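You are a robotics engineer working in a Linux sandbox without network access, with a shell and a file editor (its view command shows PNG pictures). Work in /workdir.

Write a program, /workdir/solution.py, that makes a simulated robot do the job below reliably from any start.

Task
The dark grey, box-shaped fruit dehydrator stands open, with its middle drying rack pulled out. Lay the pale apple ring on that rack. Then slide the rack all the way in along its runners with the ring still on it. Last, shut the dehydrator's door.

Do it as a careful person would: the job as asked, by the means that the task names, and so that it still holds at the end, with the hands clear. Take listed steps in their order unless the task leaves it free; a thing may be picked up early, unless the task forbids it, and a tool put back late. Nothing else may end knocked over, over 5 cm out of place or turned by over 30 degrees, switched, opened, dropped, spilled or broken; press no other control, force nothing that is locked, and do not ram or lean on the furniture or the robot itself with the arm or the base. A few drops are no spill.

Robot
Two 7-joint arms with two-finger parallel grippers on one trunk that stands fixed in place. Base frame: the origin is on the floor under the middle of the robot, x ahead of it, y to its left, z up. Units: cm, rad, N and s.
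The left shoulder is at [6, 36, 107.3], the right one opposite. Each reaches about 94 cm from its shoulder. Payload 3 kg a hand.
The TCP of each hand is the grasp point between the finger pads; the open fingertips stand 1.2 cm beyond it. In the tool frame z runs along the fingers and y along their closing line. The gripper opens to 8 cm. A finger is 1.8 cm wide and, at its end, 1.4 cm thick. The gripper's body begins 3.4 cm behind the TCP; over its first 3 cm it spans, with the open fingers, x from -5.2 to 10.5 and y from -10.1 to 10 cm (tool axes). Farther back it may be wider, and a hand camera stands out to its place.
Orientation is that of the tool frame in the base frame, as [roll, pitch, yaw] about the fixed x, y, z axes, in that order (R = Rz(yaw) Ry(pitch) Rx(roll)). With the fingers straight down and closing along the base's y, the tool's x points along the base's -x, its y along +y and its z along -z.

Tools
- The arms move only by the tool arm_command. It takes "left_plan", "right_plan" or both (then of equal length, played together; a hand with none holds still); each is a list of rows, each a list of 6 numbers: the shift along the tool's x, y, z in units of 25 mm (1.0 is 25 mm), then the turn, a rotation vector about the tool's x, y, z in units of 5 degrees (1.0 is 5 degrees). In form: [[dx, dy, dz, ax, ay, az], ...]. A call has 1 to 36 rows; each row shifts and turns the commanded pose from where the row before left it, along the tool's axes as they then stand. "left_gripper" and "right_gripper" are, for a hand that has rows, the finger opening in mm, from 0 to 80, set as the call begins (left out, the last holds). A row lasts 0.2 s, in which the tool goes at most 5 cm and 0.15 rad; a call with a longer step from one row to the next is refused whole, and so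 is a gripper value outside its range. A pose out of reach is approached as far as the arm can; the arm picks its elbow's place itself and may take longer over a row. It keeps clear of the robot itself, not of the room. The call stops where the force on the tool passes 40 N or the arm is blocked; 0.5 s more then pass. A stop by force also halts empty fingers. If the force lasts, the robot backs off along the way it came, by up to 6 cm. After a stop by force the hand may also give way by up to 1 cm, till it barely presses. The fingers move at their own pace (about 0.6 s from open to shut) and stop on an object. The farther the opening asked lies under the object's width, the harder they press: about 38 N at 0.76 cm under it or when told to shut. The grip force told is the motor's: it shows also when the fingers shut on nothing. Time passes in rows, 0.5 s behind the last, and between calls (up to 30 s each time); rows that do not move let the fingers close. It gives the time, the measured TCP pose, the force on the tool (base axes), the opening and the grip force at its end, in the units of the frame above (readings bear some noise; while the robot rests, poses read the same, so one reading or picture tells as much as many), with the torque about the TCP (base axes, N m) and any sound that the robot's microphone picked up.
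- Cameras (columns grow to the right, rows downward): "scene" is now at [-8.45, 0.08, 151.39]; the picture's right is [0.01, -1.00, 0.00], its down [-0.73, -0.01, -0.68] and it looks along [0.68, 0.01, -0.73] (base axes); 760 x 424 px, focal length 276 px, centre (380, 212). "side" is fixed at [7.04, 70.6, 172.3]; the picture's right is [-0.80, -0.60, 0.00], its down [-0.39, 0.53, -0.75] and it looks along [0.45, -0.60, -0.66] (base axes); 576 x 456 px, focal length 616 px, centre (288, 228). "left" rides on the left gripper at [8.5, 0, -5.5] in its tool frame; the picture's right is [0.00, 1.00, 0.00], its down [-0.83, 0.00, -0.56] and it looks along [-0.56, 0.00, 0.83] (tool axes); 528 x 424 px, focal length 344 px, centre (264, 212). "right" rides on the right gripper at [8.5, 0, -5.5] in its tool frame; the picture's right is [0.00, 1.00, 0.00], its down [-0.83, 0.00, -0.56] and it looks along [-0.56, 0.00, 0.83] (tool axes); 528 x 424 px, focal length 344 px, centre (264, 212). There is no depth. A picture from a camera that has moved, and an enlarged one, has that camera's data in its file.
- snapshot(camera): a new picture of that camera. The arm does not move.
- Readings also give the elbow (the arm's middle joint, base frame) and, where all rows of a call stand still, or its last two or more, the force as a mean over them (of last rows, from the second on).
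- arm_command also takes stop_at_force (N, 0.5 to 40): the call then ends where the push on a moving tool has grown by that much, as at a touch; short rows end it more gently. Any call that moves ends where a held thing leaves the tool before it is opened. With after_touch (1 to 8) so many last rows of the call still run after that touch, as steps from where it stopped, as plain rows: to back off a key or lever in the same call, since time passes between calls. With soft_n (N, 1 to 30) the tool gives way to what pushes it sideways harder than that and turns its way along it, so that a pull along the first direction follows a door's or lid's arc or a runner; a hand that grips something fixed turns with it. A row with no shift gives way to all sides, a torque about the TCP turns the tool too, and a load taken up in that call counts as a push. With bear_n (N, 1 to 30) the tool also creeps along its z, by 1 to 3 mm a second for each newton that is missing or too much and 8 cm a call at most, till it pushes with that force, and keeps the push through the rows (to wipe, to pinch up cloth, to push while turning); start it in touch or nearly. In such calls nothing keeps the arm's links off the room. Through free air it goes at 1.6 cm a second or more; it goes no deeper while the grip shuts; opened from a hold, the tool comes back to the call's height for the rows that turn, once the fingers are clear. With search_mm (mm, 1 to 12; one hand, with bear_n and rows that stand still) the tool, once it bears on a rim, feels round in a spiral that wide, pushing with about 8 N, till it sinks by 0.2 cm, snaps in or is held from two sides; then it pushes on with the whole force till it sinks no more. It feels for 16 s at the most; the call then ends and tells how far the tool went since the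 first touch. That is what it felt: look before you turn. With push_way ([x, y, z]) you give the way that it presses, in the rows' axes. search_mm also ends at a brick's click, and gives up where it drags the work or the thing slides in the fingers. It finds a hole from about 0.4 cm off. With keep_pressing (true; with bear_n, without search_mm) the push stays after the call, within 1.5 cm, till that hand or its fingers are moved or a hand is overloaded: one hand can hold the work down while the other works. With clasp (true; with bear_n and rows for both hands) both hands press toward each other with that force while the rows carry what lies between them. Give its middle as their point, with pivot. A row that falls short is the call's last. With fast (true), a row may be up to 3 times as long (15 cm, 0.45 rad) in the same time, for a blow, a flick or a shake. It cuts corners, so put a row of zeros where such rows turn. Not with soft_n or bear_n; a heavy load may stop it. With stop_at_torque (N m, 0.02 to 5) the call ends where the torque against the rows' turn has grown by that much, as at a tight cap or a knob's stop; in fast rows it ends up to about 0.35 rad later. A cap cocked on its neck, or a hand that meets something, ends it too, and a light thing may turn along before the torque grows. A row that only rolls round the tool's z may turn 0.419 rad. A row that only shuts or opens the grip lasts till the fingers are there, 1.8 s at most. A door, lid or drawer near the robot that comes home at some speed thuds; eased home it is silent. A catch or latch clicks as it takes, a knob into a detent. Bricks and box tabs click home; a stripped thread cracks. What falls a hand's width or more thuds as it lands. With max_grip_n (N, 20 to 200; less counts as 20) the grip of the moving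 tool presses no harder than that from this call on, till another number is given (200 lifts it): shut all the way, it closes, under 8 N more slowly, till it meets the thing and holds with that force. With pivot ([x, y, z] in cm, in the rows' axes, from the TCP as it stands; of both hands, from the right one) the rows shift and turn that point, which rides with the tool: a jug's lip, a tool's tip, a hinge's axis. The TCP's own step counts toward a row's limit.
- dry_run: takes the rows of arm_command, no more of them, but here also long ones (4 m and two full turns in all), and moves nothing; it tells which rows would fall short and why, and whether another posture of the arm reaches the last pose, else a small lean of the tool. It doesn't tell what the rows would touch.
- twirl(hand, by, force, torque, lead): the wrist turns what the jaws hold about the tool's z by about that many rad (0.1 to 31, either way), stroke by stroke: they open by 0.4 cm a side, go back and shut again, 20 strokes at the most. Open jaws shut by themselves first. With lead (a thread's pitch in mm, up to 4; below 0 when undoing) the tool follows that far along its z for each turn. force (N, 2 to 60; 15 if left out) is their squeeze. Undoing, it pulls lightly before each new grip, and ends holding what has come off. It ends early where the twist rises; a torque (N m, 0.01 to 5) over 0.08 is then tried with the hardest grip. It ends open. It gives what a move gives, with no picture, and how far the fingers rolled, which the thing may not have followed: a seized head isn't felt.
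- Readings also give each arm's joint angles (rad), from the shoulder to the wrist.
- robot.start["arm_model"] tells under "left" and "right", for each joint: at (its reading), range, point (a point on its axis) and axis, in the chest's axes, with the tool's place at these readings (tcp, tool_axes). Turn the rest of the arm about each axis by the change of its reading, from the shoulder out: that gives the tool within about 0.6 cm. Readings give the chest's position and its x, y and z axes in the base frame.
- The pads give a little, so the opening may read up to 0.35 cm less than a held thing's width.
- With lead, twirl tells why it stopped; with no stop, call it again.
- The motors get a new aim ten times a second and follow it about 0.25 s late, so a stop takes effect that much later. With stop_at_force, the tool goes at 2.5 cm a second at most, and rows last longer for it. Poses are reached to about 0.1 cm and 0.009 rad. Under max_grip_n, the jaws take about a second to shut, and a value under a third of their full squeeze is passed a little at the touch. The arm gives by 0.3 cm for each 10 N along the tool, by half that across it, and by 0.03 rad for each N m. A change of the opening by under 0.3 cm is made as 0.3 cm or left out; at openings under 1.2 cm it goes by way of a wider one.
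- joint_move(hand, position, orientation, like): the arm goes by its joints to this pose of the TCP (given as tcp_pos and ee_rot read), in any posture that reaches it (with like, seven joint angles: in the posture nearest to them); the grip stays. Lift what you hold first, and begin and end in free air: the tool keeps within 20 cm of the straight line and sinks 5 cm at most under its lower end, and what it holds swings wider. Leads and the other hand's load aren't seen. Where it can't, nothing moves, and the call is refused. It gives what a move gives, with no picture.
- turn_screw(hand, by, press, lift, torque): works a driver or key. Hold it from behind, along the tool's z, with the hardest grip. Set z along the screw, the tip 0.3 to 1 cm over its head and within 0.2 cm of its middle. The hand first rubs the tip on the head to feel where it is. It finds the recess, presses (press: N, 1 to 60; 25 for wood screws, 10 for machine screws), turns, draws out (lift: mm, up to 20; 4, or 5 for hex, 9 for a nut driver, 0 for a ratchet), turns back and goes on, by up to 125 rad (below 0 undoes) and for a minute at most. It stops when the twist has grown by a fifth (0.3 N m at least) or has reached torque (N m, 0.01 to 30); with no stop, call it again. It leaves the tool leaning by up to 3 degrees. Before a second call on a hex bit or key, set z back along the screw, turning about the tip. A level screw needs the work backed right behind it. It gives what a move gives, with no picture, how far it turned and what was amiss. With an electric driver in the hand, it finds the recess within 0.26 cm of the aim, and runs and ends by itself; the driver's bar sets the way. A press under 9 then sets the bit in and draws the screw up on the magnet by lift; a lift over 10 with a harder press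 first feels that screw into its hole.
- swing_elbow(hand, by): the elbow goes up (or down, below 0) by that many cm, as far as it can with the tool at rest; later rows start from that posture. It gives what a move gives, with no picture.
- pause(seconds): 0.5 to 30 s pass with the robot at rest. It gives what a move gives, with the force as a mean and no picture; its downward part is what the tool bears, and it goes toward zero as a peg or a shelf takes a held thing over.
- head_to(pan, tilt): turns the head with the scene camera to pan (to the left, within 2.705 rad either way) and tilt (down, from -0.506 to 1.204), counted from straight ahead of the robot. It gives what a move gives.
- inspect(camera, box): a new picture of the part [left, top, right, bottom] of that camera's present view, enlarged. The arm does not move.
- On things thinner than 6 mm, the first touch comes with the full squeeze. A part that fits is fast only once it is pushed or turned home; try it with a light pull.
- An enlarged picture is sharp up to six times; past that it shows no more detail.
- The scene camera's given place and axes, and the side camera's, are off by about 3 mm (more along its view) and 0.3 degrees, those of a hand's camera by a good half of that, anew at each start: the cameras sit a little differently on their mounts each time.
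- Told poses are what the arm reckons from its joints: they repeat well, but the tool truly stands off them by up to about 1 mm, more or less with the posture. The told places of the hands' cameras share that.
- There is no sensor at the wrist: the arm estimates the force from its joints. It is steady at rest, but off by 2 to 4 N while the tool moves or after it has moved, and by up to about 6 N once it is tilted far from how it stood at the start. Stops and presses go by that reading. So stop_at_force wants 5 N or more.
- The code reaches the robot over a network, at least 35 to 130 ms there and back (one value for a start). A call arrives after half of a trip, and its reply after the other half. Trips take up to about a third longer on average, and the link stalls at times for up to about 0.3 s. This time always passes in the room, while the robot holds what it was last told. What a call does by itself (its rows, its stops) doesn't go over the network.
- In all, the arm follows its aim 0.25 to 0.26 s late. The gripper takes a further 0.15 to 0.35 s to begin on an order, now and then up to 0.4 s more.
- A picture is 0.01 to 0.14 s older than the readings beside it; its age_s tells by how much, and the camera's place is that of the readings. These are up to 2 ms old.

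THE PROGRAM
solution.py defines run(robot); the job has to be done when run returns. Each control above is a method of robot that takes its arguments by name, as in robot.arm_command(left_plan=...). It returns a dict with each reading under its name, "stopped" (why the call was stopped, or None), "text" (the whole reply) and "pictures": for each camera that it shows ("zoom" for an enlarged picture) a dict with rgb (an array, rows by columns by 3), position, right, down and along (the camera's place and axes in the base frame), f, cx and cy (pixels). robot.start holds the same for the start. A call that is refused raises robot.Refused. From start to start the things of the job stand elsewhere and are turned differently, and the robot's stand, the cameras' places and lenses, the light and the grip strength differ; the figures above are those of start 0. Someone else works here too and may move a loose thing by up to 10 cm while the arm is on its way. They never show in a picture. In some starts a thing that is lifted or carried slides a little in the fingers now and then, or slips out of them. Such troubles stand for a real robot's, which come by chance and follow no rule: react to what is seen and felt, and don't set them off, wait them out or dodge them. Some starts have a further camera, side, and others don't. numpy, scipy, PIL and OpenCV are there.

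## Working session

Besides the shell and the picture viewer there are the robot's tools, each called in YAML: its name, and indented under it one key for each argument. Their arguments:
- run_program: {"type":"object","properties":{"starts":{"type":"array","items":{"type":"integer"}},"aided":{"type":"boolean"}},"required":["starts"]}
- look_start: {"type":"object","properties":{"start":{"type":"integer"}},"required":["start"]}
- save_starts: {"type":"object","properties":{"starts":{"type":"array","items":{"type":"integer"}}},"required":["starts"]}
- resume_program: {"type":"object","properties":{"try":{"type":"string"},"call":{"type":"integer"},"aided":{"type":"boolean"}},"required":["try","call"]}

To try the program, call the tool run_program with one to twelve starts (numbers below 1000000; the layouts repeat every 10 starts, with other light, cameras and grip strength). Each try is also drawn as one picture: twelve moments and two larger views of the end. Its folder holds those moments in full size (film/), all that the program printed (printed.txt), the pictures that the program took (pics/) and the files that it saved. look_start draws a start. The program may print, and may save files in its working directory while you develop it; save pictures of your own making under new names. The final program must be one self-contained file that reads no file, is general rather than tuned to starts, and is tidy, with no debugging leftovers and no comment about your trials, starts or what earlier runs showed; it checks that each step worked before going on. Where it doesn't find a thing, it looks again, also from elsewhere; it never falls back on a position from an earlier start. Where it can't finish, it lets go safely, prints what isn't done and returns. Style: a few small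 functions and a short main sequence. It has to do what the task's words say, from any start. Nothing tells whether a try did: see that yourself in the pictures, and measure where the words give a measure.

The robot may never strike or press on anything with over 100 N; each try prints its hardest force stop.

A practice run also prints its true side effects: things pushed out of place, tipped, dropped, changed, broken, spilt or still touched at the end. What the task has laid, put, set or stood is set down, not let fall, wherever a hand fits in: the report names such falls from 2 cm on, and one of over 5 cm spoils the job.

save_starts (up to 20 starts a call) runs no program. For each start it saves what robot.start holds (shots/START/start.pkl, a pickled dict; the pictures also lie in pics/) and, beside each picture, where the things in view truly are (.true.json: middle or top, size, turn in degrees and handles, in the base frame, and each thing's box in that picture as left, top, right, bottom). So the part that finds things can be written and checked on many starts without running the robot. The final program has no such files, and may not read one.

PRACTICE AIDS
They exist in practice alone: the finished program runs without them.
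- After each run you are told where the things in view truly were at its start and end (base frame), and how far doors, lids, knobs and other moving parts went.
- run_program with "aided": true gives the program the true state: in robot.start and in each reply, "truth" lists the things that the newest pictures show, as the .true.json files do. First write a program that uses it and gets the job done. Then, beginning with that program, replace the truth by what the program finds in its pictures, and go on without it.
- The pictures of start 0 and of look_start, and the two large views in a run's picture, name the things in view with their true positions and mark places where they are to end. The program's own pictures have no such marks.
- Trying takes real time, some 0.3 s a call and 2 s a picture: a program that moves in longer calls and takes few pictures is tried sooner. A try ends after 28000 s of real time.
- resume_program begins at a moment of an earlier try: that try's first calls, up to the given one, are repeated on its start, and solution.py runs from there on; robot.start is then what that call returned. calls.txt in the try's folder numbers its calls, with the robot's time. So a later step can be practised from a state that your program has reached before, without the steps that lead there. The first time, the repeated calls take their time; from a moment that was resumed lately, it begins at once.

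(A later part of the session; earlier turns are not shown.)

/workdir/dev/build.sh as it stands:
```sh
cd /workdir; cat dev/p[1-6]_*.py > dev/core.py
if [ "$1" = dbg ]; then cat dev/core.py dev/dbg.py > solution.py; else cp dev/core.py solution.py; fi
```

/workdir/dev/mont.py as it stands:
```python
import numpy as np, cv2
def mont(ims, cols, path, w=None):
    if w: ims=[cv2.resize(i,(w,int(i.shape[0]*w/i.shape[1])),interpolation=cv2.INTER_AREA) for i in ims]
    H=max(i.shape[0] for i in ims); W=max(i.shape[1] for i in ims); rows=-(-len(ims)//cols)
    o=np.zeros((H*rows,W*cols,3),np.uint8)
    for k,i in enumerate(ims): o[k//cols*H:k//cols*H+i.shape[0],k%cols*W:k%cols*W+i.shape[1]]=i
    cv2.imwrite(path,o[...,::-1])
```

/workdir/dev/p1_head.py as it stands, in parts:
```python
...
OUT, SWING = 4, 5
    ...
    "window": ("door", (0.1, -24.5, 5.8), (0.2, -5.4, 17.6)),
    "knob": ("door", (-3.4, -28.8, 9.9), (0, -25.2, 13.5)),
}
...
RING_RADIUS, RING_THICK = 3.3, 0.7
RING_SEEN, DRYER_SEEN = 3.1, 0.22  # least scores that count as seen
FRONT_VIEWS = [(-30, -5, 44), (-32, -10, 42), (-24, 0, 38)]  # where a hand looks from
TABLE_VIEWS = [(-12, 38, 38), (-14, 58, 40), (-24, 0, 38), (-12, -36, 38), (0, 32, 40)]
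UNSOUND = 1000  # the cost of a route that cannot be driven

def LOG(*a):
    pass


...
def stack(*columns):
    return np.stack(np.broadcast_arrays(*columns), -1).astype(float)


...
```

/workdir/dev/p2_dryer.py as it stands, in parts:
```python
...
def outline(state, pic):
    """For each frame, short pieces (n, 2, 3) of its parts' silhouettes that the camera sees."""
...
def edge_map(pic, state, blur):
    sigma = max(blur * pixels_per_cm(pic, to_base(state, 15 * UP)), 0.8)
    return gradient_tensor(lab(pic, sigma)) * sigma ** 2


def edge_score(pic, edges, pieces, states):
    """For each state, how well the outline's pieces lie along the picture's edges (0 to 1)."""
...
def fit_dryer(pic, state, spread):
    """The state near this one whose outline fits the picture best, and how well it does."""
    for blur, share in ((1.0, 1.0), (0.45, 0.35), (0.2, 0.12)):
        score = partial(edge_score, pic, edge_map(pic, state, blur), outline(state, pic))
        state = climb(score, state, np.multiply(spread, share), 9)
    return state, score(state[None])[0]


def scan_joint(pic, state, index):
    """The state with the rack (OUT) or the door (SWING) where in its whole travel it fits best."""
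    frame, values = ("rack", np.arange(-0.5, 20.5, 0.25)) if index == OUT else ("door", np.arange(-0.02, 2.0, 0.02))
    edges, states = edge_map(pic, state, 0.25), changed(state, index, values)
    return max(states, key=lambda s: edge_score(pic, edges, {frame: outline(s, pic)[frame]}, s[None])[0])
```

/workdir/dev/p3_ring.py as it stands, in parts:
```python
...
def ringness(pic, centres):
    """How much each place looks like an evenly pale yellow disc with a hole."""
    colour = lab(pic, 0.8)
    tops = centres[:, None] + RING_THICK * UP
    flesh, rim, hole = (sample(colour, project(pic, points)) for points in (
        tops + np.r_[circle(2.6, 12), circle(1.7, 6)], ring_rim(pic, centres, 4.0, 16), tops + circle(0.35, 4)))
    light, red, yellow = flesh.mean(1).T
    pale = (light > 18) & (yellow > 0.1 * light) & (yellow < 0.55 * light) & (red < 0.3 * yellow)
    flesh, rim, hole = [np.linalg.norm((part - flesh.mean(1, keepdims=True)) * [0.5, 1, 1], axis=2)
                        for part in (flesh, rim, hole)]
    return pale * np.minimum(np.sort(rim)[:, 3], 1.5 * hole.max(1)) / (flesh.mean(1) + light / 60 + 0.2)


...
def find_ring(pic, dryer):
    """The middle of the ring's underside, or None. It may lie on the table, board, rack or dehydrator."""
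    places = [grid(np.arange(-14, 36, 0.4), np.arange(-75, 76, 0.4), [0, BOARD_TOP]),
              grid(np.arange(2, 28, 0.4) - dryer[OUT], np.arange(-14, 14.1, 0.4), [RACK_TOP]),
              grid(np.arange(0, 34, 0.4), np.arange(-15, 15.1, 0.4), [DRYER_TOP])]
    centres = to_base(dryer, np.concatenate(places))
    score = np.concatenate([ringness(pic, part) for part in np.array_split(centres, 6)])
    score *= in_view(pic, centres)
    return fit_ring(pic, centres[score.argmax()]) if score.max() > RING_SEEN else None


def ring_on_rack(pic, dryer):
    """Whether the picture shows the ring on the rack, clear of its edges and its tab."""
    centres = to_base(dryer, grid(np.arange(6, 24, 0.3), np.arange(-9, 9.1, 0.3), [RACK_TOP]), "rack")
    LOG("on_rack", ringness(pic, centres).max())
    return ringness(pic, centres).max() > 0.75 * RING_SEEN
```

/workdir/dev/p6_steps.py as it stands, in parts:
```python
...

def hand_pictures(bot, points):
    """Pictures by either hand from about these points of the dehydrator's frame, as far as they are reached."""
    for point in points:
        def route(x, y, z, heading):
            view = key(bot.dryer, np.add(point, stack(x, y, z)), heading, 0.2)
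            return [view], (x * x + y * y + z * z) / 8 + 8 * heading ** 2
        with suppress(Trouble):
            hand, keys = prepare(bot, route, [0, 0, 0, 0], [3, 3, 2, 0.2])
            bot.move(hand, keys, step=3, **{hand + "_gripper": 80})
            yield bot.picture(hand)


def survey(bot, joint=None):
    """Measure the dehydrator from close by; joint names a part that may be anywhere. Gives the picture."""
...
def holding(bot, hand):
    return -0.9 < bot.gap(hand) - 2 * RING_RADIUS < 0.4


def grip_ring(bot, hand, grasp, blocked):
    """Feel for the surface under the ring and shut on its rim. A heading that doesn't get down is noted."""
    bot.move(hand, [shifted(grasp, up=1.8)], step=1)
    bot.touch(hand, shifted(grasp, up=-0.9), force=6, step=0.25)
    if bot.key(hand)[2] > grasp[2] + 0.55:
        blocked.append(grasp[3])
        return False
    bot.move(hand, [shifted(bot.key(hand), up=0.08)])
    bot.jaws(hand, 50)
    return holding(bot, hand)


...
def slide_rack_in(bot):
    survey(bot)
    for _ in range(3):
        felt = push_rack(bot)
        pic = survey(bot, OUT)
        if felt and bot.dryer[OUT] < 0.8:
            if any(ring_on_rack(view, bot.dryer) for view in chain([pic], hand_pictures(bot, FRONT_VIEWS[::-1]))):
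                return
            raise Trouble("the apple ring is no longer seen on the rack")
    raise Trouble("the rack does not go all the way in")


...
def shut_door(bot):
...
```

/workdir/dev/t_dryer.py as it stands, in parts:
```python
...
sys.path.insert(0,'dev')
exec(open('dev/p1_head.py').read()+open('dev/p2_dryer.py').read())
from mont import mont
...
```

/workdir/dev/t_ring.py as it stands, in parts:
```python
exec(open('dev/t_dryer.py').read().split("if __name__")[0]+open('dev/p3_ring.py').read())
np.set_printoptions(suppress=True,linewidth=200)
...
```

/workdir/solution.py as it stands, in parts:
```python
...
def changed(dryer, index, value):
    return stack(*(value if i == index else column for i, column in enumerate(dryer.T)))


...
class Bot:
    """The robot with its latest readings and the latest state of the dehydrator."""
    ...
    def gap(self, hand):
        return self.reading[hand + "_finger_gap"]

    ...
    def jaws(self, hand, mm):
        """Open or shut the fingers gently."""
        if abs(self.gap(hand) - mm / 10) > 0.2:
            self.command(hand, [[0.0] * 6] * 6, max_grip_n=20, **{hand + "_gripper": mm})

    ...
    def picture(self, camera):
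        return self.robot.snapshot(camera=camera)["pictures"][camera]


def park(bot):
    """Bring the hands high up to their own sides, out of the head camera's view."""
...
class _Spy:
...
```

```bash
cd /workdir; cat > dev/lg.sh <<'E'
# lg.sh DIR [from-pattern]: compact log
sed -n "/${2:-.}/,\$p" runs/$1/log.txt | grep -v option | sed -E 's/ q \[[^]]*\]//; s/arm_c //; s/array\(|np.float64//g; s/stopped in row ([0-9]+) \([a-z]+ hand\): (the force on the tool changed by as much as was asked)?/STOP\1 /; s/ +/ /g; s/\{.camera.: .([a-z]+).\}/\1/' | cut -c1-${W:-150}
E
sh dev/lg.sh 007_start0 '>> push_rack' | head -42; echo; sh dev/lg.sh 007_start1 '>> close_in'
```

```text
>> push_rack
 #32 t90 r 15 [ 31.99 -50.09 130.12] F [0. 0.5 0.3] gap 8.0 gf 0.0 
 #33 t98 l 20 [ 37.44 -4.77 113.18] F [2.1 3.2 2. ] gap 0.0 gf 22.1 
 #34 t100 l 8 [37.56 -4.89 97.17] F [1. 2.1 0.4] gap 0.0 gf 21.8 
 #35 t109 l 8 [57.3 -4.8 97.2] F [-0.4 2. -1.6] gap 0.0 gf 21.9 
 #36 t113 l 23 [58.9 -4.96 97.24] F [-0.3 3. -1.9] gap 0.0 gf 21.9 STOP15 ; the commanded pose now lies on the row's line, as far along as the tool go
 #37 t114 l 6 [50.93 -4.81 97.2 ] F [ 1.8 2.6 -0.4] gap 0.0 gf 22.1 
<< push_rack True
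>> survey
 #38 t122 l 26 [ 32.04 49.85 130.14] F [ 0.2 -1.5 0.4] gap 0.0 gf 21.8 
 #39 t127 r 14 [ 28.73 -9.88 129.71] F [-0.1 -1.6 0.5] gap 8.0 gf 0.1 
 #40 snapshot right
scan_joint [ 7. 109.84] 0.3s
fit_dryer ([ 58.75, -4.85, 85.74, 0.22, 8.35, 110.31]), (0.4)) 0.7s
<< survey 
>> push_rack
 #41 t132 r 15 [ 32.18 -50.08 129.79] F [-0.4 0.8 0. ] gap 8.0 gf 0.0 
 #42 t140 l 20 [ 47.45 -4.92 113.26] F [-1.1 2. -1. ] gap 0.0 gf 22.0 
 #43 t143 l 9 [47.57 -4.94 97.1 ] F [ 0.6 1.1 -0.9] gap 0.0 gf 23.0 
 #44 t147 l 4 [57.44 -4.87 97.32] F [0.8 1.8 0.4] gap 0.0 gf 22.1 
 #45 t151 l 23 [58.89 -5. 97.3 ] F [-1.1 2.9 -0.6] gap 0.0 gf 22.3 STOP14 ; the commanded pose now lies on the row's line, as far along as the tool go
 #46 t153 l 6 [50.93 -4.92 97.34] F [2. 1.4 0.8] gap 0.0 gf 22.7 
<< push_rack True
>> survey
 #47 t160 l 26 [ 32.22 50.13 129.91] F [0.4 0.4 2. ] gap 0.0 gf 22.6 
 #48 t165 r 14 [ 28.84 -10.11 129.7 ] F [-0.7 -1.8 1.3] gap 8.0 gf 0.0 
 #49 snapshot right
scan_joint [ 7. 110.31] 0.2s
fit_dryer ([ 58.71, -4.84, 85.75, 0.1 , 8.28, 110. ]), (0.4)) 0.7s
<< survey 
>> push_rack
 #50 t170 r 15 [ 31.92 -49.92 129.79] F [-0.1 1.2 0.1] gap 8.0 gf 0.1 
 #51 t178 l 20 [ 47.27 -4.86 113.3 ] F [-0.6 2.7 0.2] gap 0.0 gf 22.4 
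 #52 t181 l 9 [47.47 -4.8 97.17] F [0.3 2.1 1.1] gap 0.0 gf 21.9 
 #53 t185 l 4 [57.38 -4.93 97.32] F [0.8 2.4 0.2] gap 0.0 gf 22.1 
 #54 t189 l 23 [58.91 -5.04 97.37] F [0.4 3.4 0. ] gap 0.0 gf 22.4 STOP15 ; the commanded pose now lies on the row's line, as far along as the tool go
 #55 t191 l 6 [50.94 -4.99 97.37] F [2. 4. 0.6] gap 0.0 gf 21.8 
<< push_rack True
>> survey
 #56 t198 l 26 [ 31.89 50.12 129.83] F [-0.5 1.8 0.3] gap 0.0 gf 22.0 
 #57 t203 r 14 [ 28.75 -9.99 129.77] F [-0.8 -2.7 1.6] gap 8.0 gf 0.1 
 #58 snapshot right

>> close_in
 #10 t36 l 22 [ 74.91 23.92 111.37] F [-0.2 -1.2 -1.5] gap 7.99 gf 0.0 
 #11 snapshot left
find_ring ([77.25, 25.94, 87.24]), [ 3.76, 50.79, 0.86])) 0.7s
 #12 t43 l 7 [76.09 25.04 96.42] F [ 0.3 -1. -0.7] gap 7.99 gf 0.1 
 #13 snapshot left
find_ring ([77.2 , 25.89, 87.39]), [ 3.71, 50.75, 1. ])) 0.7s
 #14 t47 l 3 [77.22 25.95 90.73] F [ 1. -3.7 -1.3] gap 7.99 gf 0.1 
 #15 snapshot left
find_ring ([77.18, 25.88, 87.46]), [ 3.7 , 50.73, 1.07])) 0.6s
<< close_in 
>> grip_ring
 #16 t48 l 1 [77.2 25.76 90.61] F [ 0.2 -4.4 -1.3] gap 7.99 gf 0.1 
 #17 t51 l 11 [77.2 25.93 88.76] F [ 0.4 -3.1 -0.7] gap 7.99 gf 0.0 STOP11 ; the commanded pose now lies on the row's line, as far along as the tool g
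 #18 t52 l 1 [77.2 25.94 88.81] F [ 0.2 -3.1 -0.5] gap 7.99 gf 0.1 
 #19 t55 l 6 [77.18 25.93 88.8 ] F [ 0.1 -3.3 -0.8] gap 6.17 gf 19.9 
<< grip_ring True
>> carry_ring
 #20 t56 l 2 [77.13 25.81 92.74] F [ 0.6 -2.1 -2.3] gap 6.17 gf 19.7 
 #21 t58 l 10 [ 70.07 26.36 116.11] F [-1.8 -2.1 -2.3] gap 6.17 gf 19.1 
 #22 t63 l 17 [ 70.31 -14.83 115.89] F [-2.4 -4.4 -3.1] gap 6.03 gf 20.3 
 #23 t64 l 5 [ 62.44 -21.5 113.08] F [ 0.8 -3.1 -0.6] gap 6.03 gf 20.1 
 #24 t66 l 5 [ 63.4 -21.64 101.15] F [-1.5 -0.5 -2.4] gap 6.03 gf 19.8 
 #25 t69 l 15 [ 63.44 -21.64 97.79] F [-0.9 -0.2 0.5] gap 6.02 gf 19.7 STOP14 ; the commanded pose now lies on the row's line, as far along as the too
<< carry_ring True
 #26 t72 l 6 [ 63.43 -21.64 97.79] F [-1.2 -0.2 0.2] gap 7.99 gf 0.1 
 #27 t74 l 8 [ 62.14 -21.28 107.64] F [ 0.9 -3.2 -2.1] gap 7.99 gf 0.0 
 #28 snapshot left
on_rack 4.434446207702116
>> survey
 #29 t82 l 28 [ 31.88 50.12 129.83] F [ 0.3 -2.5 -1.6] gap 7.99 gf 0.0 
 #30 t86 r 8 [ 43.53 -29.92 130.43] F [ 1.1 -0.5 0.6] gap 7.99 gf 0.1 
 #31 snapshot right
fit_dryer ([ 73.52, -24.88, 86.34, 0.25, 17.96, 109.67]), (0.42)) 0.7s
<< survey 
>> push_rack
 #32 t90 r 9 [ 32.02 -49.91 130.02] F [1.5 0. 1.7] gap 7.99 gf 0.1 
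 #33 t96 joint r 0 [ 32.02 -49.89 130.07] F [0.3 1.6 0.2] gap 7.99 gf 0.1 
 #34 t106 l 27 [ 52.6 -24.96 113.96] F [-1.1 -3.6 -2.4] gap 0.01 gf 0.0 
 #35 t108 l 9 [ 52.7 -24.94 97.84] F [ 0.5 -2.9 -3.2] gap 0.01 gf 0.0 
 #36 t117 l 8 [ 72.19 -24.92 97.8 ] F [-3.1 -2.1 -2.5] gap 0.01 gf 0.1 
 #37 t121 l 23 [ 73.86 -25.21 98.03] F [-1.9 -4.5 -3.4] gap 0.0 gf 0.1 STOP17 ; the commanded pose now lies on the row's line, as far along as the too
 #38 t122 l 6 [ 65.96 -25.14 98.02] F [-1.8 -2.1 -2.7] gap 0.01 gf 0.0 
<< push_rack True
>> survey
 #39 t131 l 33 [ 31.95 49.71 130.29] F [-0.7 -1.3 -1.1] gap 0.01 gf 0.0 
 #40 t136 r 8 [ 43.51 -30.2 130.4 ] F [-0.2 0.8 0. ] gap 7.99 gf 0.1 
 #41 snapshot right
scan_joint [ 6.75 109.67] 0.2s
fit_dryer ([ 73.77, -24.94, 86.28, 0.45, 8.28, 110.06]), (0.41)) 0.7s
<< survey 
>> push_rack
 #42 t141 r 9 [ 32.04 -49.88 129.96] F [0.8 0.4 0.3] gap 7.99 gf 0.1 
 #43 t145 joint r 0 [ 32.09 -49.87 129.98] F [ 1.9 -0.3 1.5] gap 7.99 gf 0.0 
 #44 t155 l 28 [ 62.79 -24.8 113.66] F [-2.7 -1.7 -2.9] gap 0.01 gf 0.0 
 #45 t157 l 8 [ 62.63 -25.03 97.76] F [-2.1 -2.8 -3.2] gap 0.01 gf 0.0 
 #46 t162 l 4 [ 72.55 -24.9 97.75] F [-2.4 -4.1 -3.8] gap 0.01 gf 0.0 
 #47 t165 l 22 [ 73.87 -25.05 97.84] F [-3.1 -5.4 -0.9] gap 0.0 gf 0.2 STOP14 ; the commanded pose now lies on the row's line, as far along as the too
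 #48 t167 l 6 [ 65.88 -24.93 97.82] F [-2.3 -2.6 -3.3] gap 0.01 gf 0.1 
<< push_rack True
>> survey
 #49 t176 l 33 [ 31.97 49.78 130.14] F [-0.2 -4.5 -2. ] gap 0.01 gf 0.1 
 #50 t180 r 8 [ 43.69 -30.3 130.35] F [ 0.3 0.8 -1.3] gap 7.99 gf 0.0 
 #51 snapshot right
scan_joint [ 0. 110.06] 0.2s
fit_dryer ([ 73.81, -24.93, 86.29, 0.29, 0.15, 109.68]), (0.38)) 0.7s
<< survey 
on_rack 0.9746575378799758
 #52 t184 r 9 [ 32.06 -50.01 129.99] F [0.9 1.1 1.9] gap 7.99 gf 0.0 
 #53 t189 r 11 [ 49.83 -25.17 124.32] F [ 1. -0.3 0.2] gap 7.99 gf 0.1 
 #54 snapshot right
on_rack 0.9340607360457196
 #55 t194 r 12 [ 32.07 -49.96 129.88] F [0.4 0.5 1.5] gap 7.99 gf 0.1 
 #56 t198 r 6 [ 41.8 -35.15 128.4 ] F [-0.2 1.8 -1.4] gap 7.99 gf 0.1 
 #57 snapshot right
on_rack 0.9906113841802399
 #58 t201 r 7 [ 32.09 -49.92 129.94] F [0. 0.1 0.8] gap 7.99 gf 0.1 
 #59 t206 r 8 [ 43.74 -30.22 130.32] F [ 1.4 0.4 -0.1] gap 7.99 gf 0.1 
 #60 snapshot right
on_rack 0.9550905475818222
 #61 t210 r 9 [ 32.16 -49.96 130.01] F [-0.1 0.4 -0.3] gap 7.99 gf 0.0 
```

```bash
cd /workdir; cat > dev/show.py <<'E'
import sys,pickle,numpy as np
sys.path.insert(0,'dev')
from mont import mont
def load(d,n):
    p=list(pickle.load(open(f'runs/{d}/pic{int(n):03d}.pkl','rb')).values())[0]
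    return {a:np.array(b) for a,b in p.items() if a in('rgb','position','right','down','along','f','cx','cy')}
if __name__=='__main__':
    ims=[load(sys.argv[1],n)['rgb'] for n in sys.argv[2:]]
    mont(ims,min(len(ims),3),'pics/m.png',400)
E
python3 dev/show.py 007_start1 15 28 31 41 51 54
```

```text
(no output)
```

View /workdir/pics/m.png

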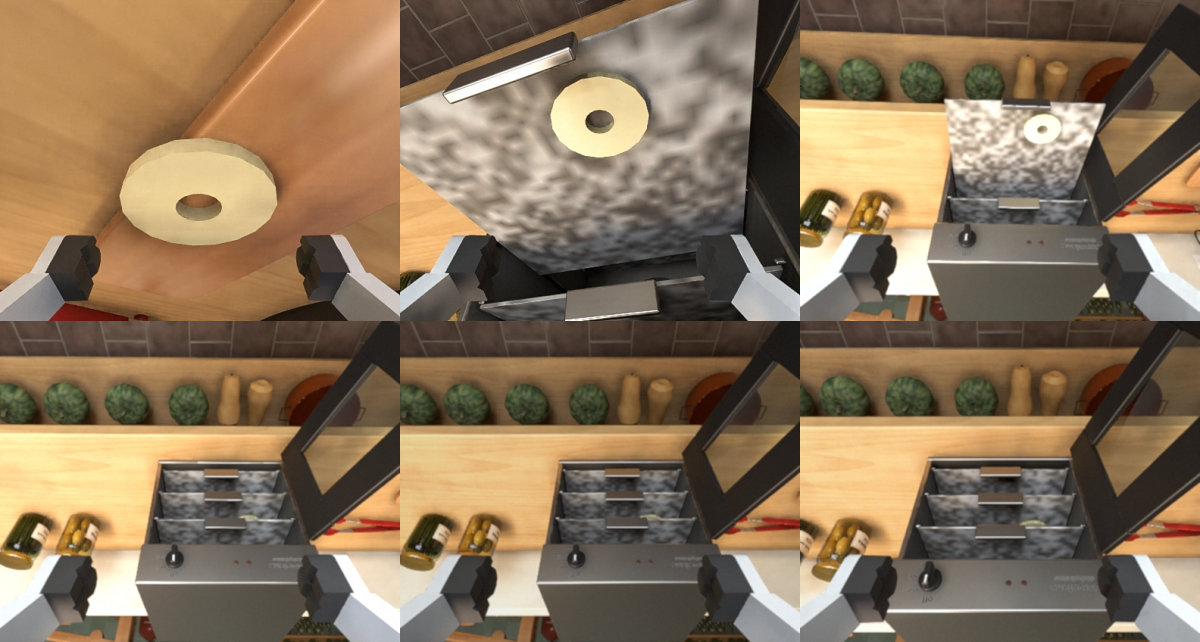

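```bash
cd /workdir; W=110 sh dev/lg.sh 007_start0 '>> close_in' | sed -n 1,24p; ls runs/007_start1/film; python3 -c "
import sys,glob,cv2
sys.path.insert(0,'dev')
from mont import mont
fs=sorted(glob.glob('runs/007_start1/film/*'))[3:9]
print(cv2.imread(fs[0]).shape)
mont([cv2.imread(f)[60:300,250:610,::-1] for f in fs],3,'pics/m.png',480)"
```

```text
>> close_in
 #10 t36 l 15 [ 61.66 41.53 111.01] F [-0.9 0.3 1.6] gap 8.0 gf 0.1 
 #11 snapshot left
find_ring ([61.99, 42.35, 87.43]), [ 3.31, 47.21, 1.67])) 0.6s
 #12 t44 l 6 [61.34 41.92 96.67] F [0.3 0.8 3.1] gap 8.0 gf 0.0 
 #13 snapshot left
find_ring ([61.98, 42.33, 87.52]), [ 3.3 , 47.19, 1.75])) 0.6s
 #14 t47 l 3 [61.92 42.36 90.78] F [-0.1 2.2 2.3] gap 8.0 gf 0.2 
 #15 snapshot left
find_ring ([61.96, 42.33, 87.56]), [ 3.29, 47.19, 1.8 ])) 0.6s
<< close_in 
>> grip_ring
 #16 t49 l 1 [61.98 42.27 90.65] F [-0.3 1.8 3. ] gap 8.0 gf 0.0 
 #17 t51 l 11 [61.98 42.38 88.77] F [-1.4 1.5 2.7] gap 8.0 gf 0.1 STOP10 ; the commanded pose now lies on the 
 #18 t52 l 1 [61.98 42.4 88.85] F [-0.7 2.1 2.1] gap 8.0 gf 0.1 
 #19 t55 l 6 [61.98 42.39 88.83] F [-1.3 2.1 1.3] gap 6.22 gf 18.2 
<< grip_ring True
>> carry_ring
 #20 t57 l 2 [61.92 42.33 92.84] F [0.4 0.2 1.9] gap 6.22 gf 18.8 
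 #21 t59 l 10 [ 55.46 42.97 116.41] F [0.6 2.6 0.7] gap 6.22 gf 18.6 
 #22 t64 l 16 [ 55.63 5.12 116.57] F [-0.5 1.7 0.2] gap 5.82 gf 18.4 
 #23 t65 l 6 [ 47.3 -3.85 113.45] F [-0.7 2.3 1.3] gap 5.82 gf 18.1 
 #24 t67 l 6 [ 48.39 -3.91 100.43] F [-1.4 3.3 0.5] gap 5.82 gf 18.3 
 #25 t69 l 14 [48.44 -3.94 98.31] F [0.6 2.1 2.4] gap 5.82 gf 18.5 STOP9 ; the commanded pose now lies on the 
00_0s.png
01_7s.png
02_21s.png
03_43s.png
04_55s.png
05_69s.png
06_96s.png
07_117s.png
08_141s.png
09_165s.png
10_189s.png
11_210s.png
(400, 640, 3)
```

View /workdir/pics/m.png

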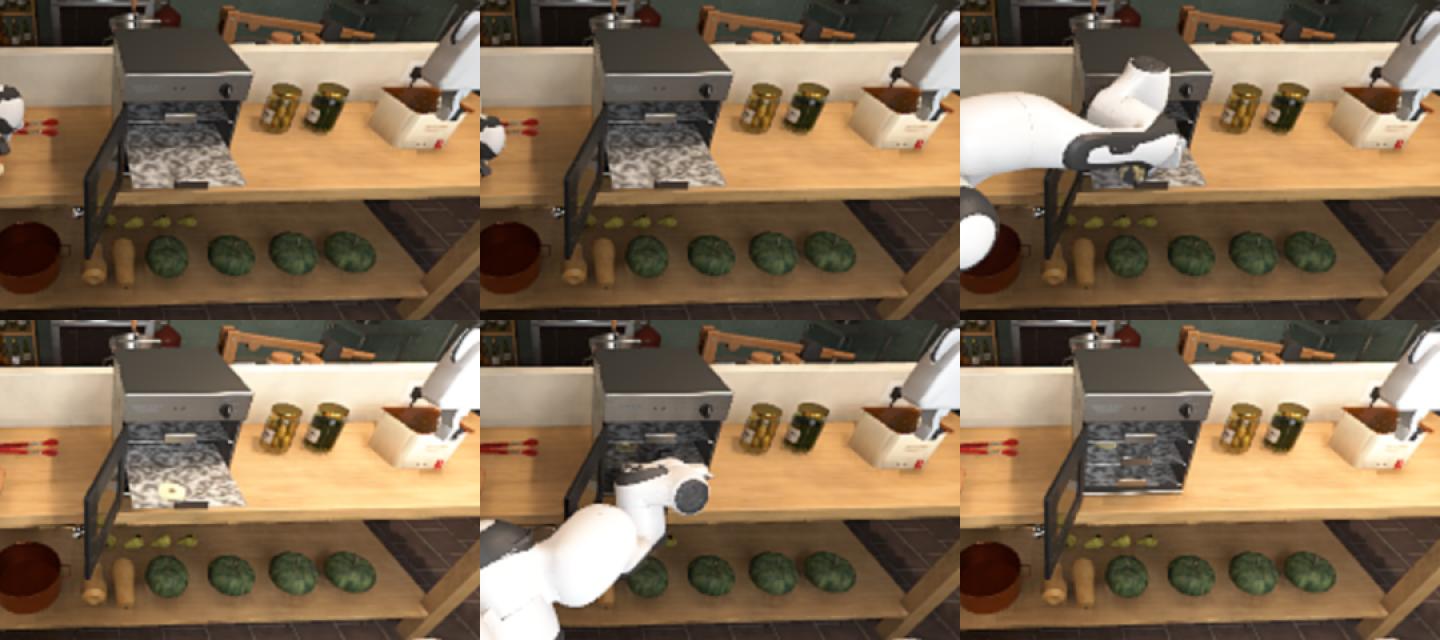

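```bash
cd /workdir; python3 - <<'E'
s=open('dev/p2_dryer.py').read()
s=s[:s.index('def scan_joint')]+'''def scan_joint(pic, state, index):
    """The state with the rack (OUT) or the door (SWING) where in its whole travel it fits the picture."""
    frame, values = ("rack", np.arange(0, 20.5, 0.25)) if index == OUT else ("door", np.arange(0, 2, 0.02))
    edges, states = edge_map(pic, state, 0.25), changed(state, index, values)
    scores = np.array([edge_score(pic, edges, {frame: outline(s, pic)[frame]}, s[None])[0] for s in states])
    LOG("scores", (scores * 100).astype(int).tolist())
    if index == OUT:  # seen from above, the rack below fits as well as this one partly drawn out
        return states[np.argmax(scores > 0.7 * scores.max())]
    return states[scores.argmax()]
'''
open('dev/p2_dryer.py','w').write(s)
s=open('dev/p1_head.py').read()
a=s.index('FRONT_VIEWS'); b=s.index('UNSOUND = 1000')
s=s[:a]+'''# Where a hand looks from: (x, y, z, lean) in the dehydrator's frame.
FRONT_VIEWS = [(-30, -5, 44, 0.2), (-32, -10, 42, 0.2), (-24, 0, 38, 0.2)]
INSIDE_VIEWS = [(-15, 0, 22, 0.5), (-20, -5, 28, 0.4), (-18, 4, 25, 0.5)]
TABLE_VIEWS = [(-12, 38, 38, 0.2), (-14, 58, 40, 0.2), (-24, 0, 38, 0.2), (-12, -36, 38, 0.2), (0, 32, 40, 0)]
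'''+s[b:]
open('dev/p1_head.py','w').write(s)
s=open('dev/p3_ring.py').read()
s=s.replace("np.arange(6, 24, 0.3), np.arange(-9, 9.1, 0.3)","np.arange(5, 26, 0.3), np.arange(-11, 11.1, 0.3)").replace("on the rack, clear of its edges and its tab.","lying on the rack.")
open('dev/p3_ring.py','w').write(s)
s=open('dev/p6_steps.py').read()
s=s.replace('''def hand_pictures(bot, points):
    """Pictures by either hand from about these points of the dehydrator's frame, as far as they are reached."""
    for point in points:''','''def hand_pictures(bot, views):
    """Pictures by either hand from about these views, as far as they can be reached."""
    for *point, lean in views:''').replace("stack(x, y, z)), heading, 0.2)","stack(x, y, z)), heading, lean)")
s=s.replace("hand_pictures(bot, FRONT_VIEWS[::-1])","hand_pictures(bot, INSIDE_VIEWS)")
s=s.replace('''    return -0.9 < bot.gap(hand) - 2 * RING_RADIUS < 0.4
''','''    return bot.gap(hand) > RING_RADIUS
''').replace('''    bot.jaws(hand, 50)
    return holding(bot, hand)
''','''    bot.jaws(hand, 25)
    return -0.7 < bot.gap(hand) - 2 * RING_RADIUS < 0.3
''')
open('dev/p6_steps.py','w').write(s)
s=open('dev/fake.py').read().replace("g==50","g==25"); open('dev/fake.py','w').write(s)
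E
sh dev/build.sh dbg; grep -n "arm_command\|joint" runs/007_start1/calls.txt | cut -c1-80 | sed -n 26,32p; cat >> solution.py <<'E'

def run(robot):
    bot = Bot(_Spy(robot)); bot.dryer = np.array([73.5,-24.9,86.3,0,0,1.92])
    pic = survey(bot, OUT); ring_on_rack(pic, bot.dryer)
    for pic in hand_pictures(bot, INSIDE_VIEWS): ring_on_rack(pic, bot.dryer)
    shut_door(bot); park(bot)
E
tail -3 runs/007_start1/calls.txt | cut -c1-100
```

```text
36:36 116.8 s arm_command
37:37 120.8 s arm_command
38:38 122.5 s arm_command
39:39 131.4 s arm_command
40:40 136.1 s arm_command
42:42 140.8 s arm_command
43:43 145.4 s joint_move
59 205.9 s arm_command
60 206.0 s snapshot
61 209.8 s arm_command
```

resume_program:
  try: "007_start1"
  call: 39

```text
start 1: the program ran to its end; ended at 261 s after 30 calls; force stops 0; side effects: none; picture: runs/008_start1/film.png
truly, at the start (base frame, cm): apple ring middle [77.0, 25.8, 87.7], turned 180.0 degrees; middle drying tray top [70.0, -25.0, 96.4], turned -180.0 degrees; middle drying tray middle [71.3, -25.0, 96.2], slid to 18.0 (shut 0.0, open 20.0); dehydrator door middle [58.9, -5.5, 98.0], turned to 110.0 degrees (shut 0.0, open 110.0); dehydrator dial middle [72.4, -34.0, 113.2], turned to 0.0 degrees (shut 0.0, open 150.0)
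truly, at the end (base frame, cm): apple ring middle [86.5, -18.4, 96.7], turned 129.0 degrees; middle drying tray middle [89.3, -25.0, 96.2], slid to 0.0 (shut 0.0, open 20.0); dehydrator door middle [74.3, -25.2, 98.0], turned to 0.0 degrees (shut 0.0, open 110.0)
truly, parts that move: middle drying tray slides from 0 (shut) to 200 (open) mm: 180 at the start, -0 to 180 on the way, 0 at the end; dehydrator door turns from 0 (shut) to 110 (open) degrees: 110 at the start, -0 to 110 on the way, 0 at the end; dehydrator dial turns from 0 (shut) to 150 (open) degrees: 0 at the start, 0 to 0 on the way, 0 at the end; steriliser thermostat turns from 0 (shut) to 160 (open) degrees: 0 at the start, 0 to 0 on the way, 0 at the end; top drying tray slides from 0 (shut) to 200 (open) mm: 0 at the start, 0 to 0 on the way, 0 at the end; bottom drying tray slides from 0 (shut) to 200 (open) mm: 0 at the start, 0 to 0 on the way, 0 at the end
```

```bash
cd /workdir; W=330 sh dev/lg.sh 008_start1 | sed 's/, /,/g'; grep -n snapshot runs/008_start1/log.txt | awk '{print $2}' | tr -d '#' | xargs python3 dev/show.py 008_start1
```

```text
>> survey
 #1 t136 r 8 [ 43.49 -30.06 130.33] F [0. 0.9 1.6] gap 7.99 gf 0.1 
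 #2 snapshot right
scores [38,27,20,16,13,11,8,6,5,8,8,8,6,7,7,11,16,22,22,19,18,18,16,12,16,32,40,41,31,22,31,41,41,40,37,39,39,36,30,27,23,21,18,14,12,11,10,8,5,5,5,4,3,4,4,6,8,12,13,16,20,20,13,6,8,18,30,35,29,15,3,2,6,8,7,4,2,2,1,1,1,2]
scan_joint [ 0. 110.02] 0.4s
fit_dryer ([ 73.66,-24.87,86.32,0.36,0.02,109.87]),(0.39)) 1.0s
<< survey 
on_rack 1.037885663694635
 #3 t141 r 9 [ 31.81 -49.96 129.98] F [2.5 0.7 0. ] gap 7.99 gf 0.1 
 #4 t147 r 15 [ 58.51 -24.99 108.39] F [ 0.7 0.9 -1.2] gap 7.99 gf 0.0 
 #5 snapshot right
on_rack 2.633707143162358
 #6 t152 r 15 [ 32.03 -50.05 129.8 ] F [2.3 0.9 0. ] gap 7.99 gf 0.1 
 #7 t158 r 12 [ 53.66 -30.01 114.56] F [1. 0.3 1. ] gap 7.99 gf 0.0 
 #8 snapshot right
on_rack 2.973679336666691
 #9 t162 r 12 [ 31.9 -49.98 129.9 ] F [2. 0.9 0.2] gap 7.99 gf 0.0 
 #10 t168 r 14 [ 55.28 -21. 111.23] F [ 2.5 1.2 -1.3] gap 7.99 gf 0.1 
 #11 snapshot right
on_rack 4.558462143274818
>> swing_door
 #12 t174 r 15 [ 32.07 -50.09 129.92] F [ 1.6 1.1 -0.1] gap 7.99 gf 0.1 
 #13 t184 r 20 [ 51.03 3.84 118.51] F [ 0.3 0.1 -0.1] gap 0.0 gf 31.9 
 #14 t186 r 7 [ 50.82 3.8 108.32] F [1.2 1.1 1.8] gap 0.0 gf 32.2 
 #15 t203 r 20 [ 61.32 -32.81 108.46] F [1.8 0.5 1.3] gap 0.0 gf 31.7 
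 #16 t204 r 4 [ 61.24 -32.78 114.43] F [-0.7 1.2 0. ] gap 0.0 gf 31.7 
<< swing_door 
>> survey
 #17 t209 r 14 [ 32. -50.05 130.09] F [0.8 0.4 1.5] gap 0.0 gf 32.2 
 #18 t214 r 8 [ 43.58 -30.16 130.32] F [-0.8 1.6 -1.2] gap 7.97 gf 0.1 
 #19 snapshot right
scores [22,22,22,20,19,18,18,19,21,21,21,21,22,21,21,21,21,22,25,29,34,35,36,35,29,24,19,14,13,13,12,11,10,10,10,10,10,10,9,8,9,8,8,7,7,6,7,7,10,11,10,11,10,10,11,11,8,9,7,4,2,2,1,1,1,1,2,1,2,1,0,1,2,1,1,1,1,1,2,2,3,3,3,3,3,2,1,1,1,1,1,1,
scan_joint [ 0.02 25.21] 0.4s
fit_dryer ([ 73.69,-24.95,86.31,0.37,0.05,25.96]),(0.33)) 0.8s
<< survey 
>> press_door
 #20 t219 r 9 [ 32.12 -49.96 130.09] F [ 1.1 -0.1 -0.6] gap 7.97 gf 0.1 
 #21 t224 joint r 0 [ 32.15 -49.99 130.09] F [1. 2.2 1.1] gap 7.97 gf 0.0 
 #22 t232 r 12 [ 53.91 -30.45 114.18] F [0. 0.5 1.1] gap 0.0 gf 34.2 
 #23 t234 r 8 [ 53.87 -30.48 98.22] F [1.1 3.1 0.1] gap 0.0 gf 34.3 
 #24 t240 r 7 [ 67.03 -36.52 98.18] F [0.8 2.3 0.1] gap 0.0 gf 34.0 
 #25 t244 r 23 [ 69.06 -36.79 98.27] F [-0.4 2.4 0.2] gap 0.0 gf 34.1 STOP16 ; the commanded pose now lies on the row's line,as far along as the tool got heard: click
 #26 t246 r 5 [ 63.09 -36.86 98.31] F [ 1.2 1.1 -0.4] gap 0.0 gf 34.0 
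<< press_door True
>> survey
 #27 t251 r 17 [ 32.03 -49.89 129.86] F [1. 0.8 0.3] gap 0.0 gf 34.1 
 #28 t256 r 8 [ 43.58 -30.24 130.33] F [ 1.3 1.9 -0.6] gap 7.97 gf 0.1 
 #29 snapshot right
scores [43,42,37,33,28,24,20,18,16,15,15,16,15,15,15,15,14,13,12,11,11,11,11,12,12,12,12,11,10,8,7,7,7,7,7,8,8,8,7,7,8,7,7,7,7,7,7,7,10,9,9,10,10,11,11,13,10,7,6,4,4,3,2,1,1,1,1,1,1,1,0,1,2,1,1,1,1,2,3,3,3,3,3,2,2,2,1,1,0,0,1,1,1,1,1,2
scan_joint [0.05 0. ] 0.4s
fit_dryer ([ 73.3 ,-24.89,86.49,0.15,0.55,-0.11]),(0.38)) 0.9s
<< survey 
 #30 t261 r 9 [ 32.1 -49.88 129.93] F [1.3 0.1 0.7] gap 7.97 gf 0.0 
```

View /workdir/pics/m.png

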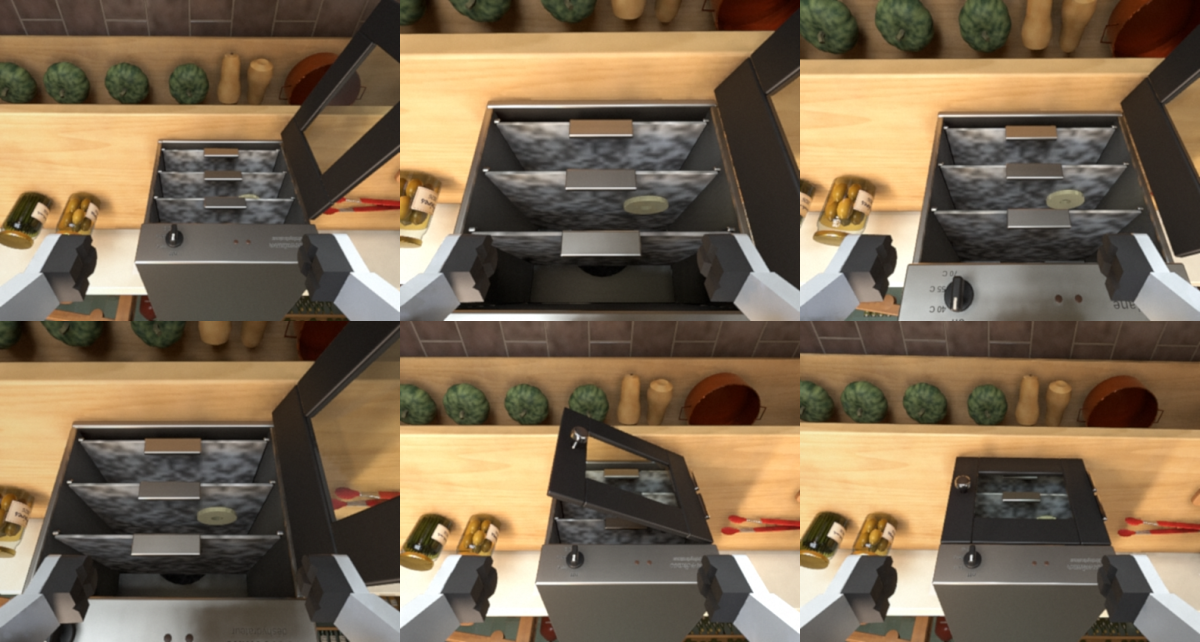

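```bash
cd /workdir; python3 - <<'E'
s=open('dev/p3_ring.py').read()
s=s.replace('''    """How much each place looks like an evenly pale yellow disc with a hole."""''','''    """For each place, how plainly an evenly pale yellow disc shows there: by its rim and by its hole."""''')
s=s.replace('''    return pale * np.minimum(np.sort(rim)[:, 3], 1.5 * hole.max(1)) / (flesh.mean(1) + light / 60 + 0.2)
''','''    return pale * np.array([np.sort(rim)[:, 3], 1.5 * hole.max(1)]) / (flesh.mean(1) + light / 60 + 0.2)
''')
s=s.replace("np.concatenate([ringness(pic, part) for","np.concatenate([ringness(pic, part).min(0) for")
s=s.replace("ringness(pic, centres).max())","ringness(pic, centres)[0].max())").replace("return ringness(pic, centres).max() > 0.75 * RING_SEEN","return ringness(pic, centres)[0].max() > RING_SEEN")
open('dev/p3_ring.py','w').write(s)
s=open('dev/p1_head.py').read()
s=s.replace('(-3.4, -28.8, 9.9)','(-3.0, -28.6, 10.1)').replace('(0, -25.2, 13.5)','(0, -25.4, 13.3)').replace("[(-15, 0, 22, 0.5), (-20, -5, 28, 0.4), (-18, 4, 25, 0.5)]","[(-18, 3, 25, 0.5), (-15, 0, 22, 0.5), (-20, -5, 28, 0.4)]")
open('dev/p1_head.py','w').write(s)
E
sh dev/build.sh dbg; cat > /tmp/r.py <<'E'
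import pickle,sys,numpy as np,glob
sys.path.insert(0,'dev'); import core as C; from show import load
np.set_printoptions(suppress=True,linewidth=220,precision=2)
def conv(p): return {a:np.array(b) for a,b in p.items() if a in('rgb','position','right','down','along','f','cx','cy')}
L=[]; C.LOG=lambda *a:L.append(a[1])
def sc(p,d): C.ring_on_rack(p,d); return round(float(L[-1]),1)
d=np.array([58.66,-4.89,85.74,0,0,1.92]); print([sc(load('006_start0',n),d) for n in (49,52,54,56,65)],[sc(load('007_start0',n),d) for n in (40,49,58)])
d=np.array([73.6,-24.9,86.3,0,0,1.92]); print([sc(load('008_start1',n),d) for n in (2,5,8,11)],sc(load('007_start1',28),C.changed(d,4,18)))
for n in (40,49,58): print(C.scan_joint(load('007_start0',n),np.array([58.66,-4.89,85.74,0,0,1.92]),4)[4],L[-1][:3],max(L[-1]))
for i in range(10):
    P=pickle.load(open(f'runs/003_start{i}/pics.pkl','rb')); t=P['truth']; d=np.array([*t['O'][:2],86,t['yaw'],18,np.radians(110)]); p=conv(P['front'])
    d=C.fit_dryer(p,d,[.5,.5,.5,.02,.2,.02])[0]
    print('empty',i,sc(p,d),sc(p,C.changed(d,4,0)),'scan',C.scan_joint(p,d,4)[4],L[-1][0],max(L[-1]),C.scan_joint(p,d,5)[5],L[-1][0],max(L[-1]))
E
python3 /tmp/r.py
```

```text
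[3.5, 3.8, 4.4, 3.6, 3.8] [3.4, 3.6, 3.8]
[1.0, 6.4, 7.6, 7.3] 4.3
0.0 [38, 38, 28] 39
0.0 [37, 40, 31] 40
0.0 [36, 39, 29] 39
empty 0 1.3 1.2 scan 17.0 8 48 1.92 24 46
empty 1 1.2 1.6 scan 17.0 10 48 1.9000000000000001 23 46
empty 2 1.2 0.0 scan 17.0 11 50 1.92 25 49
empty 3 1.3 1.3 scan 17.0 10 51 1.92 25 43
empty 4 1.3 1.7 scan 16.75 10 49 1.92 24 44
empty 5 1.2 0.4 scan 17.0 10 51 1.92 25 46
empty 6 1.1 1.3 scan 17.0 9 48 1.92 24 45
empty 7 1.3 0.8 scan 17.0 9 49 1.92 24 46
empty 8 0.0 0.0 scan 16.75 10 49 1.92 23 45
empty 9 1.3 1.5 scan 16.75 9 48 1.92 22 48
```

```bash
cd /workdir; sed -i 's/\[0\].max() > RING_SEEN/[0].max() > 0.8 * RING_SEEN/' dev/p3_ring.py; sed -i '/LOG("scores"/d' dev/p2_dryer.py; sh dev/build.sh dbg
```

```text
(no output)
```

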